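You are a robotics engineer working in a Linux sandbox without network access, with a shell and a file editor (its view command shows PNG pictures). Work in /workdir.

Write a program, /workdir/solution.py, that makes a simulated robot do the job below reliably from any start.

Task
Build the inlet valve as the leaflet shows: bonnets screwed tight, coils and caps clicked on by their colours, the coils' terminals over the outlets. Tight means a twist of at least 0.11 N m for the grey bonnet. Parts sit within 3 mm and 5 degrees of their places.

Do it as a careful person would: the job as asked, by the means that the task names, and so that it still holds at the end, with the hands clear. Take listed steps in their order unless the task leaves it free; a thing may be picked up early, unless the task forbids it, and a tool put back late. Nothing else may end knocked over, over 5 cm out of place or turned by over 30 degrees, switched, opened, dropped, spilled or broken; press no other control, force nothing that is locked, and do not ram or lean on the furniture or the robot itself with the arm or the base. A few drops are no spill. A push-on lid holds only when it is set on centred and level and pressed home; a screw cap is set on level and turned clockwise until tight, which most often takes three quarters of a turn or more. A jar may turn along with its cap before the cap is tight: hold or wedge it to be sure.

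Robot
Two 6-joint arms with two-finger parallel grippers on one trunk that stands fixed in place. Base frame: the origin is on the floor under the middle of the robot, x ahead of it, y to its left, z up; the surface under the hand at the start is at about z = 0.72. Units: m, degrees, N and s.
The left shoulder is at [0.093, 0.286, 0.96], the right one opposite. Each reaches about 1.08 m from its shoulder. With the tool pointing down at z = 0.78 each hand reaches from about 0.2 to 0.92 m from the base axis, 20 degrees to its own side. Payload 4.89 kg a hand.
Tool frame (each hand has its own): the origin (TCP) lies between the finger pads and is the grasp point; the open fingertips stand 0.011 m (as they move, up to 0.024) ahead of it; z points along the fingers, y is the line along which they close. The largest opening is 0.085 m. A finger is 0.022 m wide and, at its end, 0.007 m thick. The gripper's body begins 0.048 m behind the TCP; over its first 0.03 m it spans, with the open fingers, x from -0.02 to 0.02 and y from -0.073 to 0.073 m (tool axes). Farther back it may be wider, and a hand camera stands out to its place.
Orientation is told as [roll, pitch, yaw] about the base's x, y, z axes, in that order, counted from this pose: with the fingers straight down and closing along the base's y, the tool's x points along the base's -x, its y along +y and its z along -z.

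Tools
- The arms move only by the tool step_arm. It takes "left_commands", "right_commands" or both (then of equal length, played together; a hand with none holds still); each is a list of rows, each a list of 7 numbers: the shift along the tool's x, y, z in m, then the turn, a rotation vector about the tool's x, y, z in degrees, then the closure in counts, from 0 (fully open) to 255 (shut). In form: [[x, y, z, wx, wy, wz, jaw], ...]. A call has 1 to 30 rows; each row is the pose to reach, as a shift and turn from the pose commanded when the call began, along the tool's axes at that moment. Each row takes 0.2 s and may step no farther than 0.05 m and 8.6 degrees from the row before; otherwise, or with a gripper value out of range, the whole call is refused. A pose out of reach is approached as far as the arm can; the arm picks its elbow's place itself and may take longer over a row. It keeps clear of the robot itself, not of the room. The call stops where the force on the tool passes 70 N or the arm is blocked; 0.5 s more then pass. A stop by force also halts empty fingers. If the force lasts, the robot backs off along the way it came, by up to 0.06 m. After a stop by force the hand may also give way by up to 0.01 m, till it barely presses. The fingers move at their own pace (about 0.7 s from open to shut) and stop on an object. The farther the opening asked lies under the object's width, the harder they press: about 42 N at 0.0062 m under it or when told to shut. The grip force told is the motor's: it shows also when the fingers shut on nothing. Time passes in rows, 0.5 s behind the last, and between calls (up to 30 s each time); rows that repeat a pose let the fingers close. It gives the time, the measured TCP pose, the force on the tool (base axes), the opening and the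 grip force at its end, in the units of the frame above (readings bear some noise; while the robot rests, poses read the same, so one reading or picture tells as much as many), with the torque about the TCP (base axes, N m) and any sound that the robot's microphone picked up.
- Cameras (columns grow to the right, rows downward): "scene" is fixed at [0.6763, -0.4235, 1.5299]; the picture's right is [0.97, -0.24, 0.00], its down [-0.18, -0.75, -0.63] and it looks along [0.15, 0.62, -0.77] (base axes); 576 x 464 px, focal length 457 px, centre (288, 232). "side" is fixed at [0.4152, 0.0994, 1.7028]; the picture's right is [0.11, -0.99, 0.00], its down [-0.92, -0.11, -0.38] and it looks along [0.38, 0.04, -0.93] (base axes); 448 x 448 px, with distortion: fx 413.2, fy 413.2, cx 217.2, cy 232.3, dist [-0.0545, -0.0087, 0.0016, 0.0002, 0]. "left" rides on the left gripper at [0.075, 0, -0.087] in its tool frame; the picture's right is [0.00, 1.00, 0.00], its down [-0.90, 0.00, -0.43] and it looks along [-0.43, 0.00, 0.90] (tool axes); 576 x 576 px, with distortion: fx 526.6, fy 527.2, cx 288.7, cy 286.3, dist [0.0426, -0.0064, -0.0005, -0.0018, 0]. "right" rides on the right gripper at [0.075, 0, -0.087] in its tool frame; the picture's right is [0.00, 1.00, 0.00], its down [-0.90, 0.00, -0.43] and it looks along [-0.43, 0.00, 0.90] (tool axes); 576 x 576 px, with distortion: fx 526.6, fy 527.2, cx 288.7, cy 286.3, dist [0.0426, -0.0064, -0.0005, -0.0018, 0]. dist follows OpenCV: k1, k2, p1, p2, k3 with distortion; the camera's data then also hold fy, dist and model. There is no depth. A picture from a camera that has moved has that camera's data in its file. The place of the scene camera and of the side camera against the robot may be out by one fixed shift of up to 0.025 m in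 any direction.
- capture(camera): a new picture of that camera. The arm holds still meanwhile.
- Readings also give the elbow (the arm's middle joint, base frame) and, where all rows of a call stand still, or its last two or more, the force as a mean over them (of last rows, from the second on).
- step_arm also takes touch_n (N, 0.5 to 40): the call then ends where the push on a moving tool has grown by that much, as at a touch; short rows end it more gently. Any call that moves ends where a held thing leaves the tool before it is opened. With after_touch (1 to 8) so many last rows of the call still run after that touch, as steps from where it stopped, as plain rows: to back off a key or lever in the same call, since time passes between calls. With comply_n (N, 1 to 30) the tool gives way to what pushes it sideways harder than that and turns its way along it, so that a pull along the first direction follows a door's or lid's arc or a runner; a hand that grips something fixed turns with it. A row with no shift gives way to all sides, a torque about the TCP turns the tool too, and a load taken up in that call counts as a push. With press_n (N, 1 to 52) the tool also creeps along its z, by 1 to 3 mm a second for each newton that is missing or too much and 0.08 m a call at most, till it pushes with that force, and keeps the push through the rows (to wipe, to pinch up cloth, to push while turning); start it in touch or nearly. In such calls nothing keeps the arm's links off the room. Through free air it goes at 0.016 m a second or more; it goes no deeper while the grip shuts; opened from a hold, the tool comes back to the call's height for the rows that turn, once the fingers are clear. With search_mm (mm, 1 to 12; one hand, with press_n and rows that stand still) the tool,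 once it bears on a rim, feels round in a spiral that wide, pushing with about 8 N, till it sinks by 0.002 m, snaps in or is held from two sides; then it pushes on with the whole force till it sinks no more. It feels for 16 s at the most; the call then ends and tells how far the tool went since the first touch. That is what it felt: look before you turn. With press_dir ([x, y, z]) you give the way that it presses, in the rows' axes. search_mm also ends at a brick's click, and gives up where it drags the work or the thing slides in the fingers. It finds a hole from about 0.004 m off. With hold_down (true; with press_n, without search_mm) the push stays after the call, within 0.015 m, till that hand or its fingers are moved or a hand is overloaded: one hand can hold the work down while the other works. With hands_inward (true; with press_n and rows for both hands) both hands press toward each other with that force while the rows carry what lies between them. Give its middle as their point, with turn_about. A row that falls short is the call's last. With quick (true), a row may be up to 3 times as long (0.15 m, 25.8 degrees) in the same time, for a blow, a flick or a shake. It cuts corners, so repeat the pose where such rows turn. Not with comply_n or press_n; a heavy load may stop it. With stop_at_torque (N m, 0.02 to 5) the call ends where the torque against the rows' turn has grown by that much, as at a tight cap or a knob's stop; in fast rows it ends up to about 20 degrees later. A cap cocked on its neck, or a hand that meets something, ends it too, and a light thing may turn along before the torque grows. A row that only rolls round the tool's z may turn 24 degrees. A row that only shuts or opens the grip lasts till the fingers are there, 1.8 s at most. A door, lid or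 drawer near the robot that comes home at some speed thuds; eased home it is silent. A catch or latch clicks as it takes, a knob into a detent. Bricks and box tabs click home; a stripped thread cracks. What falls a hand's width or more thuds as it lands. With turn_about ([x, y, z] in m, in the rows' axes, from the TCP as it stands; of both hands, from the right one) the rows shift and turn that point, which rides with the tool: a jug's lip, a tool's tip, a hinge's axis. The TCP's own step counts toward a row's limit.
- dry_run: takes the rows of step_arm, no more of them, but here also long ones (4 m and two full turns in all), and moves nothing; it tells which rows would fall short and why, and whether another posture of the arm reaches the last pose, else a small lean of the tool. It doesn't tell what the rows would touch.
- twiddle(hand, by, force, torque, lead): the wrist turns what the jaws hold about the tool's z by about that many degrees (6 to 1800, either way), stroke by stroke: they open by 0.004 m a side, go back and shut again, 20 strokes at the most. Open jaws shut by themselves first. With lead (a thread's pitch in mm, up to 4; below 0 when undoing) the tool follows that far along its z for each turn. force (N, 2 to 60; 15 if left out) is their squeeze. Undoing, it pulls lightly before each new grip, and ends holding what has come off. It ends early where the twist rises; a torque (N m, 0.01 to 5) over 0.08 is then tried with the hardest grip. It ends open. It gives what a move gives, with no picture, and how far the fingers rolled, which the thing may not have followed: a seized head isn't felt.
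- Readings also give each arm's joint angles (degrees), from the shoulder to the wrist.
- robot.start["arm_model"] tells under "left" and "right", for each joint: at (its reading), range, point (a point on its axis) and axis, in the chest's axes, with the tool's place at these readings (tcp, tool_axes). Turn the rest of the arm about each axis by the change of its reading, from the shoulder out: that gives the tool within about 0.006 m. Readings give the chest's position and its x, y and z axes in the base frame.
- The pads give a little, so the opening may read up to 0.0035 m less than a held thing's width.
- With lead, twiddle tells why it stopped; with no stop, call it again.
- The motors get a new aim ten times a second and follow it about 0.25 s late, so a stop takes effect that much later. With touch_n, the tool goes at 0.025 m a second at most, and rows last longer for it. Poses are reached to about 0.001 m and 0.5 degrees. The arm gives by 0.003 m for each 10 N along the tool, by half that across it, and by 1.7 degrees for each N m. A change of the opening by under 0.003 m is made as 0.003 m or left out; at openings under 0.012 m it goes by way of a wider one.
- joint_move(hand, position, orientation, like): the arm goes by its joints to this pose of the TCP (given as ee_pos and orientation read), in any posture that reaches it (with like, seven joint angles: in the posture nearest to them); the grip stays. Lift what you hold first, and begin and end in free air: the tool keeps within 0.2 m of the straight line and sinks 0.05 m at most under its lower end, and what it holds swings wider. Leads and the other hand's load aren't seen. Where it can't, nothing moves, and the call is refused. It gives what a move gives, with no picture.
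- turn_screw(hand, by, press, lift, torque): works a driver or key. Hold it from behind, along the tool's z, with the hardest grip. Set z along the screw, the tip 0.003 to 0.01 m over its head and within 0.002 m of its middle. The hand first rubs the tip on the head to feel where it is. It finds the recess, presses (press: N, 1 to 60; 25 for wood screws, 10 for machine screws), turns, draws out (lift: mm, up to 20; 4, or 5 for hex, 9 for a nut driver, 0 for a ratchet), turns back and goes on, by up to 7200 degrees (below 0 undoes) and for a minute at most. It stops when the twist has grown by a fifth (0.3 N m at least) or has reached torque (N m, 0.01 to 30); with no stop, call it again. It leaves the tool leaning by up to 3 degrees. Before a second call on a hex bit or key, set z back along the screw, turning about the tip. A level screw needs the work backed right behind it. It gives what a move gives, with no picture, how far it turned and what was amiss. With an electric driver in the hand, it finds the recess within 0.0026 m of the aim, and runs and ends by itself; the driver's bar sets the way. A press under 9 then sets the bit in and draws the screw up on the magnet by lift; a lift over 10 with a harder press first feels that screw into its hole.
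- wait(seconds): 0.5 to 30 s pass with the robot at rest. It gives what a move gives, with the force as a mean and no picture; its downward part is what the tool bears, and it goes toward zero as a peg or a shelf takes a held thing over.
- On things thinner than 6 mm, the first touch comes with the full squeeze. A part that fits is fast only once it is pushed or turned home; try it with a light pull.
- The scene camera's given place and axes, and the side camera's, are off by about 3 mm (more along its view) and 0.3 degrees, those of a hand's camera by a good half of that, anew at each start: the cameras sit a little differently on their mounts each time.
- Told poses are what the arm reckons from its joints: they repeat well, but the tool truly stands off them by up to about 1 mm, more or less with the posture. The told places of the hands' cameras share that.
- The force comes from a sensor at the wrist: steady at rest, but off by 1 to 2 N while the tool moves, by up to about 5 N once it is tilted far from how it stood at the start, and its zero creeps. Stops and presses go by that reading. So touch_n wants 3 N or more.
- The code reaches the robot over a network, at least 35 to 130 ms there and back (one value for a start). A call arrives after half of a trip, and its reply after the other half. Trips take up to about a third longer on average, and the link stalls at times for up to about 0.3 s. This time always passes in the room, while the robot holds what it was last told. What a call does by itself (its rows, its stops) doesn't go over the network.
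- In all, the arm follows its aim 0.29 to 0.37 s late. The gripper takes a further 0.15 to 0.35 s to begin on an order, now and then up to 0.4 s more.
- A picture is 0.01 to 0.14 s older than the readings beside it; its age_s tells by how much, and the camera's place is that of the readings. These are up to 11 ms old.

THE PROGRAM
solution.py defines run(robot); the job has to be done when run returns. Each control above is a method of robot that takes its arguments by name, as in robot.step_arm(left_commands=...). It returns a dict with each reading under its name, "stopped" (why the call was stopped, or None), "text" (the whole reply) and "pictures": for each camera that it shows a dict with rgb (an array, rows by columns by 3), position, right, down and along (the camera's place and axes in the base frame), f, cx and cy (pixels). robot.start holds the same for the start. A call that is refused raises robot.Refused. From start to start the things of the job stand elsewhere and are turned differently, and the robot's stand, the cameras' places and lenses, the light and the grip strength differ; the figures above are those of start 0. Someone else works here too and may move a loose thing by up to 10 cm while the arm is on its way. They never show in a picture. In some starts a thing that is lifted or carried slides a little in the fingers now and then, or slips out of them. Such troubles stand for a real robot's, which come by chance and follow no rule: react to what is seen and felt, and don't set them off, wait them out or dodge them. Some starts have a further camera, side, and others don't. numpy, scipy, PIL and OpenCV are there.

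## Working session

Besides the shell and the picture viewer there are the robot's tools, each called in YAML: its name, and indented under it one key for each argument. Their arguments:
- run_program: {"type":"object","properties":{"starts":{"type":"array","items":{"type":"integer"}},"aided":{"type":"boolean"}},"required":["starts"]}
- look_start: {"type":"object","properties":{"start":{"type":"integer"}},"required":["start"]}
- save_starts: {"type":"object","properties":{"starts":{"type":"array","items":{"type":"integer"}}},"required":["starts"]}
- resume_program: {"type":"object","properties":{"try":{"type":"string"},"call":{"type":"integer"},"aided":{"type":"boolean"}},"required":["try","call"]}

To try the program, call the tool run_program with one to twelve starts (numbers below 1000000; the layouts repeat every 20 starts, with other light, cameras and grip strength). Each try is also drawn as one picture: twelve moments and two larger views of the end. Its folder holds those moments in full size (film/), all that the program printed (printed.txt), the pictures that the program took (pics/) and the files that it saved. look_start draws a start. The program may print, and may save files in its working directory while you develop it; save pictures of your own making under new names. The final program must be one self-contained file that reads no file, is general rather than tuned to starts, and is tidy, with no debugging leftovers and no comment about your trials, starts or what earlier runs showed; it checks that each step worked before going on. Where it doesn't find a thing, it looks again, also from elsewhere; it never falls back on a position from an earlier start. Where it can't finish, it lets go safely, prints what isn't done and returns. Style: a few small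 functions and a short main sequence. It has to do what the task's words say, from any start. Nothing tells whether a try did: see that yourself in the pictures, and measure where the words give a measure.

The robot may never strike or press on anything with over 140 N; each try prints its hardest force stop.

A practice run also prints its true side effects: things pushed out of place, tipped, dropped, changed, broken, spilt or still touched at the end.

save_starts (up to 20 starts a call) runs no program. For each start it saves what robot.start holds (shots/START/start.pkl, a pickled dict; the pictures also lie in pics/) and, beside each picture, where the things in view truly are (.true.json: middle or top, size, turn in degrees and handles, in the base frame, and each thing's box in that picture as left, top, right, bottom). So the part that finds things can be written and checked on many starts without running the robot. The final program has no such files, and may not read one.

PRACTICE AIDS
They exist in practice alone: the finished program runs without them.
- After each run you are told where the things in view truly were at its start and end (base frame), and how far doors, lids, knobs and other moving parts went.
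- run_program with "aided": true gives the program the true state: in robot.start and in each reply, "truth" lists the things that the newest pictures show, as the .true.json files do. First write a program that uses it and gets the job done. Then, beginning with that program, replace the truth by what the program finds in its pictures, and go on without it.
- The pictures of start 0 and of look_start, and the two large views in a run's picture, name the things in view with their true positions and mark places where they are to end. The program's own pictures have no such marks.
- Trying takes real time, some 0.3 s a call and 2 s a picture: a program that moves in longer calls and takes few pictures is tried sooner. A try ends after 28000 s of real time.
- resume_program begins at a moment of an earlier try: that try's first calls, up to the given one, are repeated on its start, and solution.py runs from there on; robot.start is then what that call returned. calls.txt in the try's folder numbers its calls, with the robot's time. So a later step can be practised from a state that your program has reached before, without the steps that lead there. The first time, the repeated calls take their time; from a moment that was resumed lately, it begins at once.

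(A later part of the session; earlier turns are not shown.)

```bash
cd /workdir && ls && wc -l src/* && cat build.sh && cat src/a_geom.py src/b_models.py
```

```text
build.sh
dev
pics
runs
shots
solution.py
src
start0
v
  146 src/a_geom.py
  133 src/b_models.py
  201 src/c_view.py
  136 src/d_find.py
  108 src/e_arm.py
  174 src/f_plan.py
  115 src/g_look.py
  202 src/h_handle.py
 1215 total
#!/bin/sh
cd /workdir
if [ "$1" = final ]; then cat src/[a-h]_*.py | grep -v '#dbg' > solution.py; else cat src/[a-h]_*.py dev/note.py > solution.py; fi
python3 -c "import ast;ast.parse(open('solution.py').read())"; wc -l solution.py
"""Builds the inlet valve: diaphragms, plungers, bonnets, strainers, caps, coils.

Lengths are in mm, angles in degrees, poses are 4 x 4 matrices in the base frame. Things are
found by fitting simple solid models to the hand cameras' pictures. A part that lies, leans or
is out of reach is first stood up on a free spot; each part is looked at once it is fitted.
"""
from dataclasses import dataclass
from functools import cached_property, lru_cache
from itertools import product

import cv2
import numpy as np
from numpy.linalg import inv, norm
from scipy.spatial.transform import Rotation


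# ---------------------------------------------------------------- geometry

def pose(shift=(0, 0, 0), turn=(0, 0, 0)):
    result = np.eye(4)
    result[:3, :3] = Rotation.from_rotvec(turn, degrees=True).as_matrix()
    result[:3, 3] = shift
    return result


def shift(x=0, y=0, z=0):
    return pose((x, y, z))


def turn(x=0, y=0, z=0):
    return pose(turn=(x, y, z))


def turned_about(point, turn):
    return pose(point, turn) @ shift(*-point)


def turn_of(frame):
    return Rotation.from_matrix(frame[..., :3, :3]).as_rotvec(degrees=True)


def tilt_of(frame):
    return np.degrees(np.arccos(np.clip(frame[..., 2, 2], -1, 1)))


def heading(frame):
    return np.degrees(np.arctan2(frame[1, 0] - frame[0, 1], frame[0, 0] + frame[1, 1]))


def apply(frame, points):
    return np.asarray(points) @ frame[:3, :3].T + frame[:3, 3]


def unit(vectors):
    return vectors / np.maximum(norm(vectors, axis=-1, keepdims=True), 1e-9)


def grid(xs, ys, zs=(0,)):
    return np.stack(np.meshgrid(xs, ys, zs), -1).reshape(-1, 3).astype(float)


def box(hx, hy, z0, z1, x=0, y=0, tinted=True):
    return x, y, (z0 + z1) / 2, hx, hy, (z1 - z0) / 2, False, tinted


def drum(r, z0, z1, x=0, y=0, tinted=True):
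    return x, y, (z0 + z1) / 2, r, r, (z1 - z0) / 2, True, tinted


def ring(r, z, x=0, y=0):
    return drum(r, z, z, x, y)


class Shape:
    """A union of upright boxes and drums. Those without height are only marks on a face."""

    def __init__(self, *solids, step=2.5, hidden_by=None):
        table = np.array(solids, float)
        self.step, self.hidden_by = step, hidden_by or self
        self.mid, self.half = table[:, :3], table[:, 3:6]
        self.round, self.tinted = table[:, 6] > 0, table[:, 7] > 0
        self.height = (self.mid + self.half)[:, 2].max()
        self.centre = np.array([0, 0, self.height / 2])

    def ticks(self, half):
        count = int(np.ceil(2 * half / self.step))
        return (2 * np.arange(count)[:, None] + 1 - count) * half / max(count, 1)

    @cached_property
    def creases(self):
        """Points along all sharp edges, each followed by its edge's direction."""
        found = []
        for mid, half, is_round in zip(self.mid, self.half, self.round):
            if is_round:
                a = np.linspace(0, 2 * np.pi, max(16, int(6 * half[0] / self.step)), endpoint=False)
                out, along = np.c_[np.cos(a), np.sin(a), 0 * a], np.c_[-np.sin(a), np.cos(a), 0 * a]
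                found += [np.c_[mid + (0, 0, z) + half[0] * out, along] for z in {-half[2], half[2]}]
                continue
            for along in np.eye(3):
                ticks = self.ticks(half @ along)
                for corner in np.unique(grid(*[(-1, 1)] * 3) * half * (1 - along), axis=0):
                    found.append(np.c_[mid + corner + ticks * along, 0 * ticks + along])
        return np.vstack(found)

    @cached_property
    def radius(self):
        return norm(self.creases[:, :3] - self.centre, axis=1).max()

    def resting(self, turned):
        """Its pose when it rests on the level z = 0, turned so, with its middle over the origin."""
        frame = turned @ shift(*-self.centre)
        return shift(z=-apply(frame, self.creases[:, :3])[:, 2].min()) @ frame

    def edges(self, eye):
        """The creases and the drums' flanks that are in sight from a point."""
        found, up = [self.creases], np.array([0, 0, 1])
        for mid, half in zip(self.mid[self.round], self.half[self.round]):
            x, y, _ = eye - mid
            spread, ticks = np.arccos(half[0] / max(np.hypot(x, y), half[0])), self.ticks(half[2])
            ticks = ticks[::int(norm(eye - mid) / max(np.hypot(x, y), 1) / 2) + 1]
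            for a in np.arctan2(y, x) + np.array([-spread, spread]):
                flank = mid + half[0] * np.array([np.cos(a), np.sin(a), 0])
                found.append(np.c_[flank + ticks * up, 0 * ticks + up])
        found = np.vstack(found)
        return found[self.hidden_by.cast(eye, found[:, :3]).min(0) >= 1]

    def cast(self, eye, points):
        """For each solid: the share of the way from the eye to each point at which it is met."""
        start, half = (eye - self.mid).T[..., None], self.half.T[..., None] - 0.25
        way = (points - eye).T[:, None] + 1e-9
        near, far = (-start / way - half / abs(way)).max(0), (-start / way + half / abs(way)).min(0)
        a, b = (way[:2] ** 2).sum(0), (way * start)[:2].sum(0)
        root = np.sqrt(np.maximum(b * b - a * ((start[:2] ** 2).sum(0) - half[0] ** 2), 0))
        root[~self.round] = np.inf
        near, far = np.maximum(near, (-b - root) / a), np.minimum(far, (-b + root) / a)
        return np.where((near < far) & (far > 0), near, np.inf)

    def distance(self, points):
        """How far points are outside the shape (inside: below 0)."""
        nearest = np.inf
        for mid, half, is_round in zip(self.mid, self.half, self.round):
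            if half[2] > 0:
                x, y, z = (abs(points[..., i] - mid[i]) for i in range(3))
                side = np.hypot(x, y) - half[0] if is_round else np.maximum(x - half[0], y - half[1])
                nearest = np.minimum(nearest, np.maximum(side, z - half[2]))
        return nearest


# ---------------------------------------------------------------- the things

# The valve's frame: its origin is on the table under the middle seat, the outlets point to -x.
TABLE_Z, MAT_TOP, PLATE_TOP, BLOCK_TOP = 720, 7.7, 10.5, 35.5
SEATS = {'red': (0, 64), 'yellow': (0, 0), 'blue': (0, -64)}
INLETS = {'red': (52, 32), 'blue': (52, -32)}
VALVE = Shape(
    box(19.6, 86, PLATE_TOP, BLOCK_TOP), box(18, 48, PLATE_TOP, 28, 38),
    *[drum(16, BLOCK_TOP, 43.5, *at) for at in SEATS.values()],
    *[box(9, 6, 15, 27, -28, y) for _, y in SEATS.values()],
    *[drum(16, PLATE_TOP, 38, *at) for at in INLETS.values()],
    *[drum(13.4, 38, 47.6, *at) for at in INLETS.values()])
VALVE_MARKS = Shape(
    *[box(7.4, 22, 10.6, 10.6, -46.4, y) for _, y in SEATS.values()],
    *[ring(6.9, 10.6, 52, y) for y in (-66, 66)],
    *[ring(r, z, *at) for at in SEATS.values() for r, z in ((2.8, 35.7), (16, 43.5))],
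    *[ring(r, z, *at) for at in INLETS.values() for r, z in ((9.85, 46.4), (13.4, 47.6))],
    hidden_by=VALVE)
MAT, PLATE = box(158, 327, 0, MAT_TOP, 88), box(62.5, 100, 0, PLATE_TOP, 9)
FIXTURE = Shape(
    MAT, PLATE, *[box(62.5, 4, PLATE_TOP, 17, 9, y) for y in (-96, 96)],
    *[box(6, 18, 8, 15, x) for x in (-61, 79)], *[box(25, 6, 8, 15, 9, y) for y in (-107, 107)],
    *[drum(10, 8, 19, 24, y) for y in (158, 208, 258)])
TABLE = Shape(box(395, 620, -40, -1, 70))
SIDE_BENCHES = Shape(*[box(400, 300, 0, 190, 455, y) for y in (-920, 920)])
RAG = Shape(drum(98, 0, 22, 90, -485), drum(70, 0, 38, 90, -490))
LEAFLET_STAND = Shape(*[box(60, 220, 0, 70 + 66 * i, 322 + 44 * i) for i in range(4)])
STAGING = grid(range(-250, -100, 40), range(-300, 301, 60))


@dataclass(eq=False)
class Kind:
    name: str
    shape: Shape
    lying: float            # how far it is tipped when it lies on its side
    period: int             # the turn about its axis after which it looks alike; 0 if round
    holds: list             # where the pads can take it; the first is the one to fit it by
    seat: float             # the height of its foot once fitted
    entry: float            # the height at which its foot first meets what it goes in or on
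    slack: float            # how far above its seat it may come to rest once it has entered
    push: float             # N to enter it with
    squeeze: float = 10     # the jaws are driven this far under its width
    ends: tuple = (0, 0, 0)     # if it looks much the same turned over: the axis whose ends tell which way it is


def hold(height, width, spin=0, tip=0):
    """A frame on a part's axis along whose y the jaws shut, and the part's width there."""
    return shift(z=height) @ turn(z=spin) @ turn(x=tip), width


DIAPHRAGM = Kind(
    'diaphragm', Shape(drum(12, 1, 4), drum(10.8, 0, 1), drum(8.5, 4, 19), ring(6.3, 19), step=2),
    105, 0, [hold(16, 17), hold(12, 17), hold(2.5, 24)], seat=BLOCK_TOP, entry=43.5, slack=1.6, push=4, squeeze=4.5)
PLUNGER = Kind(
    'plunger', Shape(drum(5, 1.2, 28.8), drum(3.8, 0, 30), step=1.5),
    90, 0, [hold(24, 10), hold(18, 10)], seat=45, entry=54.5, slack=4, push=6)
BONNET = Kind(
    'bonnet', Shape(drum(19.2, 0, 11), drum(12.7, 11, 23), drum(8.2, 23, 50.5), drum(6.7, 50.5, 52),
                    ring(17.5, 0)),
    105, 0, [hold(40, 16.4), hold(45, 16.4), hold(6, 38)], seat=BLOCK_TOP, entry=75, slack=13, push=8)
STRAINER = Kind(
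    'strainer', Shape(drum(9.4, 0.5, 9, tinted=False), drum(9.5, 9, 13), box(2, 6.5, 13, 27), step=1.8),
    90, 180, [hold(22, 4, 90), *[hold(*at, spin) for at in ((22, 13.5), (8, 19)) for spin in range(0, 180, 15)]],
    seat=34, entry=47.6, slack=5, push=20)
CAP = Kind(
    'cap', Shape(drum(16.6, 0, 26.3), ring(15.7, 27.7), ring(13.6, 2), hidden_by=Shape(drum(16.6, 1.9, 26.3))),
    90, 0, [hold(20, 33.3), hold(13, 33.3)], seat=38, entry=61, slack=7, push=12, ends=(0, 0, 1))
COIL = Kind(
    'coil', Shape(box(17, 18, 0, 27), ring(8.5, 27), ring(8.5, 0), box(11, 18.9, 1.4, 25.6, tinted=False),
                  box(3, 9.9, 9, 21.5, -20, tinted=False),
                  *[box(4, 0.7, 12.7, 18.1, -27, y, tinted=False) for y in (-5, 5)], step=3),
    90, 360, [hold(19, 37.6), hold(12, 37.6), hold(13.5, 27, -90, 90)],
    seat=58.5, entry=87.5, slack=8, push=12, ends=(1, 0, 0))


@dataclass(eq=False)
class Part:
    kind: Kind
    colour: str
    pose: np.ndarray
    score: float = 0

    @property
    def middle(self):
        return apply(self.pose, self.kind.shape.centre)

    @property
    def name(self):
        return f'{self.colour} {self.kind.name}'


LEAFLET = [Part(kind, colour or own_colour, shift(*at, kind.seat))
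           for kind, colour, places in [(DIAPHRAGM, 'black', SEATS), (PLUNGER, 'steel', SEATS),
                                        (BONNET, 'grey', SEATS), (STRAINER, 'orange', INLETS),
                                        (CAP, None, INLETS), (COIL, None, SEATS)]
           for own_colour, at in places.items()]

# The hand, in the tool's frame.
DOWN = turn(y=180)
EYE = np.array([75, 0, -87, 1])
PARKED_HAND = Shape(drum(130, -150, 30), drum(240, -450, -150))
WIDE_OPEN = 85
TRAVEL_Z = TABLE_Z + 160


def lean_of(tools):
    return 180 - tilt_of(tools)


def tip_depth(opening):
    return np.interp(opening, [18, 32, 45, 65, 85], [24.1, 23.3, 21.6, 17.6, 11])


@lru_cache
def fingers(opening):
    tip, inner = tip_depth(opening), opening / 2
    steps = [(11, 7, 0, 6), (11, 13, 6, 36), (16, 34, 36, 62), (19, 66 - inner, 50, 110)]
    return Shape(*[box(hx, thick / 2, tip - end, tip - begin, y=side * (inner + thick / 2))
                   for hx, thick, begin, end in steps for side in (-1, 1)])


@lru_cache
def hand_balls(opening):
    """Balls (x, y, z, radius) that cover the hand; on the fingers they are mere points."""
    tip, inner = tip_depth(opening), opening / 2
    balls = [(x, inner + y, tip - back, 0) for x in (-11, -4, 4, 11) for back in (0, 6, 14, 22, 30)
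             for y in (0, 13 if back else 7)]
    balls += [(0, inner + 8, tip - 46, 18), (0, inner + 24, tip - 54, 19), (0, 54, -70, 26)]
    balls += [(x, -y, z, radius) for x, y, z, radius in balls]
    balls += [(81, 0, -100, 25), (-44, 10, -96, 21), (-44, -10, -96, 21)]
    return np.array(balls + [(0, 0, z, 48) for z in (-95, -150, -210, -275)], float)
```

```bash
cd /workdir && cat src/c_view.py src/d_find.py
```

```text
# ---------------------------------------------------------------- seeing

HUES = {'red': (0, 12, 0.3), 'orange': (22, 8, 0.56), 'yellow': (49, 11, 0.5), 'blue': (220, 14, 0.33),
        'green': (175, 30, 0.25)}       # the hue, its leeway, the least saturation


def ramp(values, zero, one):
    return np.clip((values - zero) / (one - zero), 0, 1)


def blur(image, sigma):
    return cv2.GaussianBlur(image, (0, 0), sigma)


def sample(image, pixels):
    return cv2.remap(image, np.float32(pixels), None, cv2.INTER_LINEAR, borderMode=cv2.BORDER_REPLICATE)


class View:
    """An undistorted picture, its camera's place, and how far off known things block the sight."""

    def __init__(self, picture, mount=np.eye(4), white=(1, 1, 1)):
        self.lens = np.array([[picture['f'], 0, picture['cx']],
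                              [0, picture.get('fy', picture['f']), picture['cy']], [0, 0, 1]])
        width, height = self.size = picture['rgb'].shape[1::-1]
        bend = np.array(picture.get('dist', np.zeros(5)), float)
        pixels, _ = cv2.initUndistortRectifyMap(self.lens, bend, None, self.lens, self.size, cv2.CV_32FC2)
        self.rgb = blur(sample(np.float32(picture['rgb']), pixels), 0.7)
        self.told = pose(1000 * np.array(picture['position']))
        self.told[:3, :3] = np.c_[picture['right'], picture['down'], picture['along']]
        self.depth = np.pad(np.full((height // 3 - 6, width // 3 - 6), np.inf), 3)
        self.mount, self.white, self.tints = mount, white, {}

    @property
    def pose(self):
        return self.told @ self.mount

    @property
    def eye(self):
        return self.pose[:3, 3]

    def project(self, points):
        seen = (points - self.eye) @ self.pose[:3, :3] @ self.lens.T
        return seen[..., :2] / np.maximum(seen[..., 2:], 1)

    def rays(self, pixels):
        return np.c_[pixels, np.ones(len(pixels))] @ inv(self.lens).T @ self.pose[:3, :3].T

    def hide(self, things):
        """Notes that these (shape, pose) pairs hide what is behind them."""
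        points = self.eye + self.rays(3 * np.argwhere(self.depth >= 0)[:, ::-1] + 1)
        for shape, frame in things:
            depth = shape.cast(apply(inv(frame), self.eye), apply(inv(frame), points)).min(0)
            self.depth = np.minimum(self.depth, depth.reshape(self.depth.shape).clip(0))
        return self

    def shows(self, points):
        column, row = np.clip(self.project(points), 0, np.subtract(self.size, 4)).astype(int).T // 3
        return abs((points - self.eye) @ self.pose[:3, 2]) < self.depth[row, column]

    def edges(self, shape, frame):
        """A shape's edge points in sight, their pixels, their normals, and the share that is shown."""
        edges = shape.edges(apply(inv(frame), self.eye))
        shown = self.shows(apply(frame, edges[:, :3]))
        points, along = apply(frame, edges[shown, :3]), edges[shown, 3:] @ frame[:3, :3].T
        pixels = self.project(points)
        return points, pixels, unit(self.project(points + along) - pixels)[:, ::-1] * (1, -1), shown.mean()

    @cached_property
    def tones(self):
        return np.log(self.rgb + 25)

    @cached_property
    def grain(self):
        """Where the picture has sharp edges: their direction at twice its angle."""
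        dx, dy = (cv2.Scharr(self.tones, -1, *way, scale=1 / 32) for way in ((1, 0), (0, 1)))
        xx, xy, yy = (dx * dx).sum(2), (dx * dy).sum(2), (dy * dy).sum(2)
        floor = 0.03 ** 2 + 4 * np.median(xx + yy)
        scale = np.maximum(xx + yy, blur(xx + yy, 2)) + floor
        return np.dstack([xx - yy, 2 * xy]) / scale[..., None]

    @cached_property
    def coarse_grain(self):
        return blur(self.grain, 1.5)

    def tint(self, colour):
        """How well each pixel fits a colour, from 0 to 1."""
        if colour not in self.tints:
            rgb = self.rgb / np.float32(self.white) + 4
            hue, strength, light = cv2.split(cv2.cvtColor(rgb, cv2.COLOR_RGB2HSV))
            if colour == 'black':
                fit = ramp(light, 85, 55) * ramp(strength, 0.36, 0.24)
            elif colour == 'grey':
                fit = ramp(light, 30, 55) * ramp(strength, 0.3, 0.2) * ramp(rgb[..., 2] / rgb[..., 0], 0.89, 0.95)
            elif colour == 'steel':
                strength = cv2.cvtColor(rgb * np.float32([1.06, 1, 0.92]), cv2.COLOR_RGB2HSV)[..., 1]
                fit = ramp(255 * strength / (cv2.medianBlur(np.uint8(255 * strength), 101) + 1.0), 0.88, 0.7)
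            else:
                middle, width, least = HUES[colour]
                off = abs((hue - middle + 180) % 360 - 180)
                fit = ramp(off, width + 2, width - 2) * ramp(strength, least - 0.07, least + 0.07)
            self.tints[colour] = fit
        return self.tints[colour]

    def spots(self, colour, radius):
        """Where something of about that size has that colour."""
        size = radius * self.lens[0, 0] / (self.eye[2] - TABLE_Z)
        heat = blur(self.tint(colour), size / 2)
        peaks = (heat > 0.4) & (heat == cv2.dilate(heat, np.ones((int(2 * size),) * 2)))
        rays = self.rays(np.argwhere(peaks)[:, ::-1])
        spots = self.eye + rays * (TABLE_Z + 22 - self.eye[2]) / np.minimum(rays[:, 2:], -1e-3)
        return spots[self.shows(spots)]


def spread_of(shape, colour, frame, view):
    """Pixels on and round a shape, and whether each should show its colour."""
    ticks = np.linspace(-1.25, 1.25, 25) * shape.radius
    points = apply(frame, shape.centre) + grid(ticks, ticks) @ view.pose[:3, :3].T
    met = shape.cast(apply(inv(frame), view.eye), apply(inv(frame), points))
    covered = np.isfinite(met).any(0)
    points[covered] = view.eye + (points[covered] - view.eye) * met.min(0)[covered, None]
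    inside = covered & shape.tinted[met.argmin(0)]
    if colour == 'steel':       # it mirrors the bench, except on top
        covered = inside = covered & (points[:, 2] > points[covered, 2].max(initial=0) - 3)
    used = (cv2.dilate(np.uint8(covered).reshape(25, 25), np.ones((5, 5))).ravel() > 0) & view.shows(points)
    return view.project(points[used]), inside[used]


def match(shape, colour, frame, views, shifts=np.zeros((1, 3))):
    """How well edges and colour bear a pose out, up to 1, for each of some shifts of it."""
    total, weight, middle = np.zeros(len(shifts)), 0, apply(frame, shape.centre)
    for view in views:
        _, pixels, normals, shown = view.edges(shape, frame)
        if len(pixels) < 8:
            continue
        slide = np.float32(view.project(middle + shifts) - view.project(middle))[:, None]
        doubled = np.c_[normals[:, 0] ** 2 - normals[:, 1] ** 2, 2 * normals.prod(1)]
        grain = sample(view.coarse_grain if len(shifts) > 1 else view.grain, np.float32(pixels) + slide)
        score = grain.reshape(len(shifts), -1) @ doubled.ravel() / len(pixels)
        if colour:
            pixels, inside = spread_of(shape, colour, frame, view)
            signs = np.where(inside, 1 / max(inside.sum(), 1), -1 / max((~inside).sum(), 1))
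            score = (score + (sample(view.tint(colour), np.float32(pixels) + slide) @ signs if len(signs) else 0)) / 2
        total, weight = total + shown * score, weight + shown
    return total / max(weight, 0.4)


def edge_gaps(shape, frame, view, span):
    """For a shape's edge points: the pixels to the picture's edge, how they change, a weight."""
    points, pixels, normals, _ = view.edges(shape, frame)
    if not len(points):
        return points, points, np.zeros(0), np.zeros(0)
    slopes = np.stack([((view.project(points + way) - pixels) * normals).sum(1) for way in np.eye(3)], 1)
    span = max(1.5, span * np.median(norm(slopes, axis=1)))
    steps = np.arange(-int(4 * span) - 8, int(4 * span) + 9) / 4
    profile = sample(view.rgb, pixels[:, None] + normals[:, None] * steps[:, None])
    contrast = norm(profile[:, 8:] - profile[:, :-8], axis=2) / (profile.mean((1, 2))[:, None] + 25)
    peaks = contrast[:, 1:-1] * (contrast[:, 1:-1] >= np.maximum(contrast[:, 2:], contrast[:, :-2]))
    best = (np.minimum(peaks, 0.3) * np.exp(-(steps[5:-5] / span) ** 2)).argmax(1)
    gaps = steps[5:-5][best]
    return points, slopes, gaps, ramp(peaks[np.arange(len(best)), best], 0.04, 0.2)


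def settle(shape, frame, views, give, spans=(3, 2, 1.3, 0.8, 0.5), mount_give=(0,) * 6):
    """Draws a pose onto the pictures' edges.

    give is how far it may be out along and about its own axes, mount_give the same for the camera
    on its mount; the views' mounts are corrected in place."""
    scale, moved = np.r_[give, mount_give].astype(float), np.zeros(12)
    for span in spans:
        rows, gaps, weights = [], [], []
        middle = frame @ shift(*shape.centre)
        for view in views:
            points, slopes, gap, weight = edge_gaps(shape, frame, view, span)
            rows.append(np.hstack([sign * block @ about[:3, :3] for sign, about in ((1, middle), (-1, view.pose))
                                   for block in (slopes, np.radians(np.cross(points - about[:3, 3], slopes)))]))
            gaps.append(gap)
            weights.append(weight)
        rows, gaps, weights, step = np.vstack(rows) * scale, np.hstack(gaps), np.hstack(weights), np.zeros(12)
        for tolerance in (3 * span, 2 * span, 1.2 * span):
            pull = rows.T * weights / (1 + ((rows @ step - gaps) / tolerance) ** 2) / 4
            step = np.linalg.solve(pull @ rows + np.eye(12), pull @ gaps - moved)
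        moved, step = moved + step, step * scale
        frame = middle @ pose(step[:3], step[3:6]) @ shift(*-shape.centre)
        for view in views:
            view.mount = view.mount @ pose(step[6:9], step[9:])
    return frame


def find_mat(views):
    """The valve's frame, roughly, from where the green mat lies."""
    points = grid(np.arange(200, 1400, 8), np.arange(-800, 800, 8), [TABLE_Z])
    green = np.max([view.shows(points) * sample(view.tint('green'), view.project(points)[None])[0]
                    for view in views], 0).reshape(200, -1)
    patch, angles = grid(*[np.arange(-400, 401, 8)] * 2), range(-44, 45, 4)
    covers = [cv2.filter2D(green, -1, 1.0 * (Shape(box(*MAT[3:5], -1, 1)).distance(
        apply(turn(z=-angle), patch)) < 0).reshape(101, 101), borderType=cv2.BORDER_CONSTANT) for angle in angles]
    angle, spot = divmod(np.argmax(covers), len(points))
    return pose(points[spot], (0, 0, angles[angle])) @ shift(-MAT[0])


# ---------------------------------------------------------------- finding

DOUBTFUL, LIKELY, CERTAIN = 0.36, 0.5, 0.7      # scores of a match
BIAS_BY_TILT = (0, 0.01, 120, 150), (0.04, 0, 0, -0.02)


def best_match(shape, colour, frames, views, shifts):
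    """(score, pose) for each of some poses at its best shift, the best first."""
    scores = [match(shape, colour, frame, views, shifts) for frame in frames]
    return sorted([(score.max(), shift(*shifts[score.argmax()]) @ frame) for score, frame in zip(scores, frames)],
                  key=lambda found: -found[0])


def calibrate(valve, views):
    """Fits the valve, at its known height, together with how the camera sits on its mount."""
    valve = settle(VALVE_MARKS, valve, views[:1], (5, 5, 0, 0, 0, 3), mount_give=(0, 0, 5, 0, 0, 0))
    rows, seen = [0.2 * np.eye(5)[2:]], [np.zeros(3)]
    for view in views:
        view.mount = views[0].mount
        _, frame = best_match(VALVE_MARKS, None, [valve], [view], grid(*[np.arange(-12, 12.1, 0.6)] * 2))[0]
        ray = frame[:3, 3] - view.eye
        rows.append(np.c_[np.eye(2), np.c_[-np.eye(2), ray[:2] / ray[2]] @ view.pose[:3, :3]])
        seen.append(frame[:2, 3] - valve[:2, 3])
    x, y, *offset = np.linalg.lstsq(np.vstack(rows), np.hstack(seen), rcond=None)[0]
    for view in views:
        view.mount = view.mount @ shift(*offset)
    return settle(VALVE_MARKS, shift(x, y) @ valve, views, (5, 5, 0, 0, 0, 3), (1.5, 1, 0.7, 0.5, 0.5),
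                  mount_give=(3, 3, 3, 0.4, 0.4, 0.4))


def white_of(view, valve):
    """The camera's colour cast, from the top of the white block."""
    points = apply(valve, grid(range(-12, 13, 4), [-38, -32, -26, 26, 32, 38], [BLOCK_TOP]))
    white = np.median(sample(view.rgb, view.project(points)[None])[0], 0)
    return white / white.mean()


def over(slab, valve, points):
    return (abs(apply(inv(valve), points)[..., :2] - slab[:2]) < slab[3:5]).all(-1)


def floor_under(valve, points):
    return valve[2, 3] + np.maximum(MAT_TOP * over(MAT, valve, points), PLATE_TOP * over(PLATE, valve, points))


@lru_cache
def rest_poses(kind):
    """The ways a part can stand or lie on the level z = 0, with its middle over the origin."""
    frames = [turn(z=yaw) @ turn(y=flip) for flip in (0, 180) for yaw in range(0, kind.period or 1, 15)]
    frames += [turn(z=yaw) @ turn(y=kind.lying) @ turn(z=spin)
               for yaw in range(0, 360, 15) for spin in range(0, kind.period or 1, kind.period // 4 or 1)]
    if kind is PLUNGER:     # its ends are alike: the one that is up, or nearer to the robot, is its top
        frames = [frame for frame in frames if frame[2, 2] - frame[0, 2] > -0.01]
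    return [kind.shape.resting(frame) for frame in frames]


def refine(part, views, valve):
    """Fits a part near its pose: standing flat where that is as good, else leaning any way."""
    shape, colour, frame = part.kind.shape, part.colour, part.pose
    spin, spans = 10 if part.kind.period else 0, (2, 1.3, 0.8, 0.5)
    axes = np.eye(3)[:3 if spin else 2]
    for angle, step in ((14, 2.4), (10, 1.6), (6, 1), (4, 0.6)):
        nudges = [turned_about(shape.centre, angle * axis) for axis in np.r_[axes, -axes, 0 * axes[:1]]]
        _, frame = best_match(shape, colour, frame @ nudges, views, step * grid(*[range(-2, 3)] * 3))[0]
    frames = [settle(shape, start, views, (2, 2, 2, 6, 6, spin), spans) for start in (frame, part.pose)]
    flat = pose((*part.middle[:2], floor_under(valve, part.middle)), (0, 0, heading(part.pose)))
    if tilt_of(part.pose) < 20 and part.pose[2, 3] < flat[2, 3] + 12:
        frames.append(settle(shape, flat, views, (2, 2, 0.2, 0, 0, spin), spans))
    scores = [match(shape, colour, frame, views)[0] + np.interp(tilt_of(frame), *BIAS_BY_TILT) for frame in frames]
    frame = frames[np.argmax(scores)]
    points = apply(frame, shape.creases[:, :3])
    sunk = floor_under(valve, points).min() - points[:, 2].min()
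    in_valve = VALVE.distance(apply(inv(valve) @ frame, shape.centre)) < -4     # its collars look like caps
    return Part(part.kind, colour, shift(z=np.clip(sunk, 0, 1.5)) @ frame, 0 if in_valve else max(scores))


def edge_count(shape, frame, views):
    return sum(len(view.edges(shape, frame)[0]) for view in views)


def right_way_round(part, views, valve):
    """The part as it is or turned over about one of its axes, whichever its edges bear out best."""
    shape = part.kind.shape
    twins = [part.pose @ turned_about(shape.centre, 180 * axis) for axis in np.eye(4)[:, 1:]]
    twins = [settle(shape, twin, views, (1, 1, 1, 0, 0, 0), (1, 0.5)) for twin in twins[:4 if part.kind.period else 2]]
    best = np.argmax([(match(shape, None, twin, views)[0] - 0.4) * edge_count(shape, twin, views) for twin in twins])
    return refine(Part(part.kind, part.colour, twins[best]), views, valve) if best else part


def search(kind, colour, point, views, valve):
    """The best fit of a part that rests near a point, in a list that is empty if nothing fits."""
    shifts = grid(*[np.linspace(-0.5, 0.5, 17) * (kind.shape.radius + 8)] * 2)
    shifts[:, 2] = floor_under(valve, point + shifts) - valve[2, 3]
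    views = [view for view in views if view.shows(point + shifts).any()]
    found = best_match(kind.shape, colour, shift(*point[:2], valve[2, 3]) @ rest_poses(kind), views, shifts)
    starts = []
    for score, frame in found:
        if score > max(0.3, found[0][0] - 0.12) and all(norm(turn_of(inv(other) @ frame)) > 40 for other in starts):
            starts.append(frame)
    parts = [refine(Part(kind, colour, frame), views, valve) for frame in starts[:8 if kind.period or kind is CAP else 3]]
    level = 0.75 * max([part.score for part in parts], default=0)
    # Of poses that fit about as well, the one that accounts for more edges is right.
    parts.sort(key=lambda part: (level - part.score) * edge_count(kind.shape, part.pose, views))
    return [right_way_round(part, views, valve) if any(kind.ends) else part for part in parts[:1]]


def overlap(part, other):
    points = 0.8 * part.kind.shape.creases[:, :3] + 0.2 * part.kind.shape.centre
    return (other.kind.shape.distance(apply(inv(other.pose) @ part.pose, points)) < -1).mean() > 0.1


def on_bench(valve, point):
    """Whether a point is over the table and clear of the rag and the leaflet."""
    point = apply(inv(valve), point)
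    return TABLE.distance(point - (0, 0, 40)) < -10 and RAG.distance(point) > -15 and point[0] < 255


def find_parts(wanted, views, valve, known, lost):
    """The known parts and all else that looks like a wanted one. A lost one is also sought beside the valve."""
    parts = list(known)
    for sort in sorted({part.name: part for part in wanted}.values(), key=lambda part: part.kind is PLUNGER):
        tried = []
        for spot in np.vstack([view.spots(sort.colour, sort.kind.shape.half[0, 0]) for view in views]):
            taken = any(part.score > CERTAIN and part.kind.shape.distance(apply(inv(part.pose), spot)) < 3
                        for part in parts)
            in_bounds = sort.name == lost if over(PLATE, valve, spot) else on_bench(valve, spot)
            if in_bounds and not taken and all(norm(spot - other) > 8 for other in tried):
                tried.append(spot)
                parts += search(sort.kind, sort.colour, spot, views, valve)
    kept = []
    for part in sorted(parts, key=lambda part: -part.score):
        if part.score > DOUBTFUL and not any(overlap(part, other) for other in kept):
            kept.append(part)
    return kept
```

```bash
cd /workdir && cat src/e_arm.py
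```

```text
# ---------------------------------------------------------------- moving

GIVE = 0.57     # mm by which the commanded pose lies beyond the tool for each N that it pushes with


class Arm:
    def __init__(self, robot, side):
        self.robot, self.side, self.reply = robot, side, robot.start
        self.sign = 1 if side == 'left' else -1
        self.base = 1000 * np.add(robot.start['chest position'], robot.start['arm_model'][side]['point'][0])
        self.rest = shift(470, self.sign * 560, TRAVEL_Z + 110) @ DOWN
        self.opening, self.heard = WIDE_OPEN, ''
        self.mount, self.white = np.eye(4), np.ones(3)
        self.valve = None       # where this arm's joints and camera make the valve out to be

    def read(self, name):
        return np.array(self.reply[f'{self.side}_{name}'])

    @property
    def tool(self):
        rotation = Rotation.from_euler('xyz', self.read('orientation'), degrees=True)
        return pose(1000 * self.read('ee_pos'), rotation.as_rotvec(degrees=True)) @ DOWN

    @property
    def width(self):
        return round(1000 * float(self.read('grip_width')), 1)

    def wrist(self, tools):
        """For poses of the tool: the wrist's middle, the link that leads to it, the forearm's end."""
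        middle = tools[..., :3, 3] - 242 * tools[..., :3, 2]
        x, y = middle[..., 0] - self.base[0], middle[..., 1] - self.base[1]
        swing = np.arctan2(y, x) + self.sign * np.arcsin(134 / np.maximum(np.hypot(x, y), 134))
        across = np.stack([-np.sin(swing), np.cos(swing), 0 * swing], -1)
        link = unit(np.cross(tools[..., :3, 2], across))
        return middle, link, middle - 100 * link + self.sign * 134 * across

    def roll(self, tools):
        link = self.wrist(tools)[1]
        return np.degrees(np.arctan2((link * tools[..., :3, 1]).sum(-1), -(link * tools[..., :3, 0]).sum(-1)))

    def reaches(self, tools):
        """Whether the arm gets to these poses, and straight up from them, with the hand clear of the forearm."""
        middle, _, end = self.wrist(tools)
        folded, end = ((end - middle) * tools[..., :3, 2]).sum(-1), end - self.base
        rise = np.maximum(TRAVEL_Z - tools[..., 2, 3], 0)[..., None] * (0, 0, 1)
        return ((np.maximum(norm(end, axis=-1), norm(end + rise, axis=-1)) < 810)
                & (end[..., 0] > 240) & (folded < 100) & (abs(self.roll(tools)) < 168))

    def call(self, control, **arguments):
        self.reply = getattr(self.robot, control)(**arguments)
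        self.heard += str(self.reply.get('heard', ''))
        trace(self, control, arguments)  #dbg
        return self.reply

    def send(self, tools, **options):
        steps, jaw = inv(self.tool) @ np.array(tools), round(255 * (1 - self.opening / WIDE_OPEN))
        rows = [[*map(float, step[:3, 3] / 1000), *map(float, turn_of(step)), jaw] for step in steps]
        return self.call('step_arm', **{f'{self.side}_commands': rows}, **options)

    def line(self, start, goal, pace):
        """Poses a row apart on the straight way, along which the wrist rolls within its range."""
        shares, swing = np.linspace(0, 1, 200), np.cross(start[:3, 2], goal[:3, 2])
        swing = unit(swing) * np.arctan2(norm(swing), start[:3, 2] @ goal[:3, 2])
        tools = start + shares[:, None, None] * (goal - start)
        tools[:, :3, :3] = Rotation.from_rotvec(np.outer(shares, swing)).as_matrix() @ start[:3, :3]
        rolls = np.linspace(self.roll(start), self.roll(goal), len(shares)) - self.roll(tools)
        tools[:, :3, :3] = tools[:, :3, :3] @ Rotation.from_euler('z', rolls[:, None], degrees=True).as_matrix()
        steps = inv(tools[:-1]) @ tools[1:]
        rows = np.cumsum(np.maximum(norm(steps[:, :3, 3], axis=1) / pace, norm(turn_of(steps), axis=1) / 8) + 1e-6)
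        at = np.interp(np.linspace(0, rows[-1], int(rows[-1]) + 2)[1:-1], np.r_[0, rows], np.arange(len(shares)))
        return [tools[int(i)] @ pose(i % 1 * steps[int(i), :3, 3], i % 1 * turn_of(steps[int(i)])) for i in at] + [goal]

    def move(self, *goals, pace=45, **options):
        """Goes through the poses; tells whether it got there without a stop."""
        tools = [tool for start, goal in zip([self.tool, *goals], goals) for tool in self.line(start, goal, pace)]
        tools.append(goals[-1])
        return not any(self.send(tools[i:i + 22], **options)['stopped'] for i in range(0, len(tools), 22))

    def travel(self, goal):
        """Goes up, across above everything on the table, and down."""
        def raised(tool):
            return shift(z=max(0, TRAVEL_Z - tool[2, 3])) @ tool
        return self.move(raised(self.tool), raised(goal), goal)

    def grip(self, opening):
        self.opening = float(np.clip(opening, 0, WIDE_OPEN))
        for _ in range(3):      # a soft part's first rebound can halt the jaws
            if not self.send([self.tool] * 2)['stopped']:
                break

    def press(self, force, **options):
        """Pushes along the tool with that force, then eases off."""
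        self.send([self.tool] * 8, press_n=force, **options)
        push = -self.read('wrist_force') @ self.tool[:3, 2]
        note('  press', force, options, push, self.tool[2, 3])  #dbg
        if push > 3:
            self.send([self.tool @ shift(z=-GIVE * (push - 2))] * 2)

    def view(self):
        return logged_view(self)  #dbg
        picture = self.robot.capture(camera=self.side)['pictures'][self.side]
        return View(picture, self.mount, self.white).hide([(fingers(self.width), self.tool)])

    def park(self):
        if norm(self.tool[:3, 3] - self.rest[:3, 3]) > 20:
            self.travel(self.rest)
```

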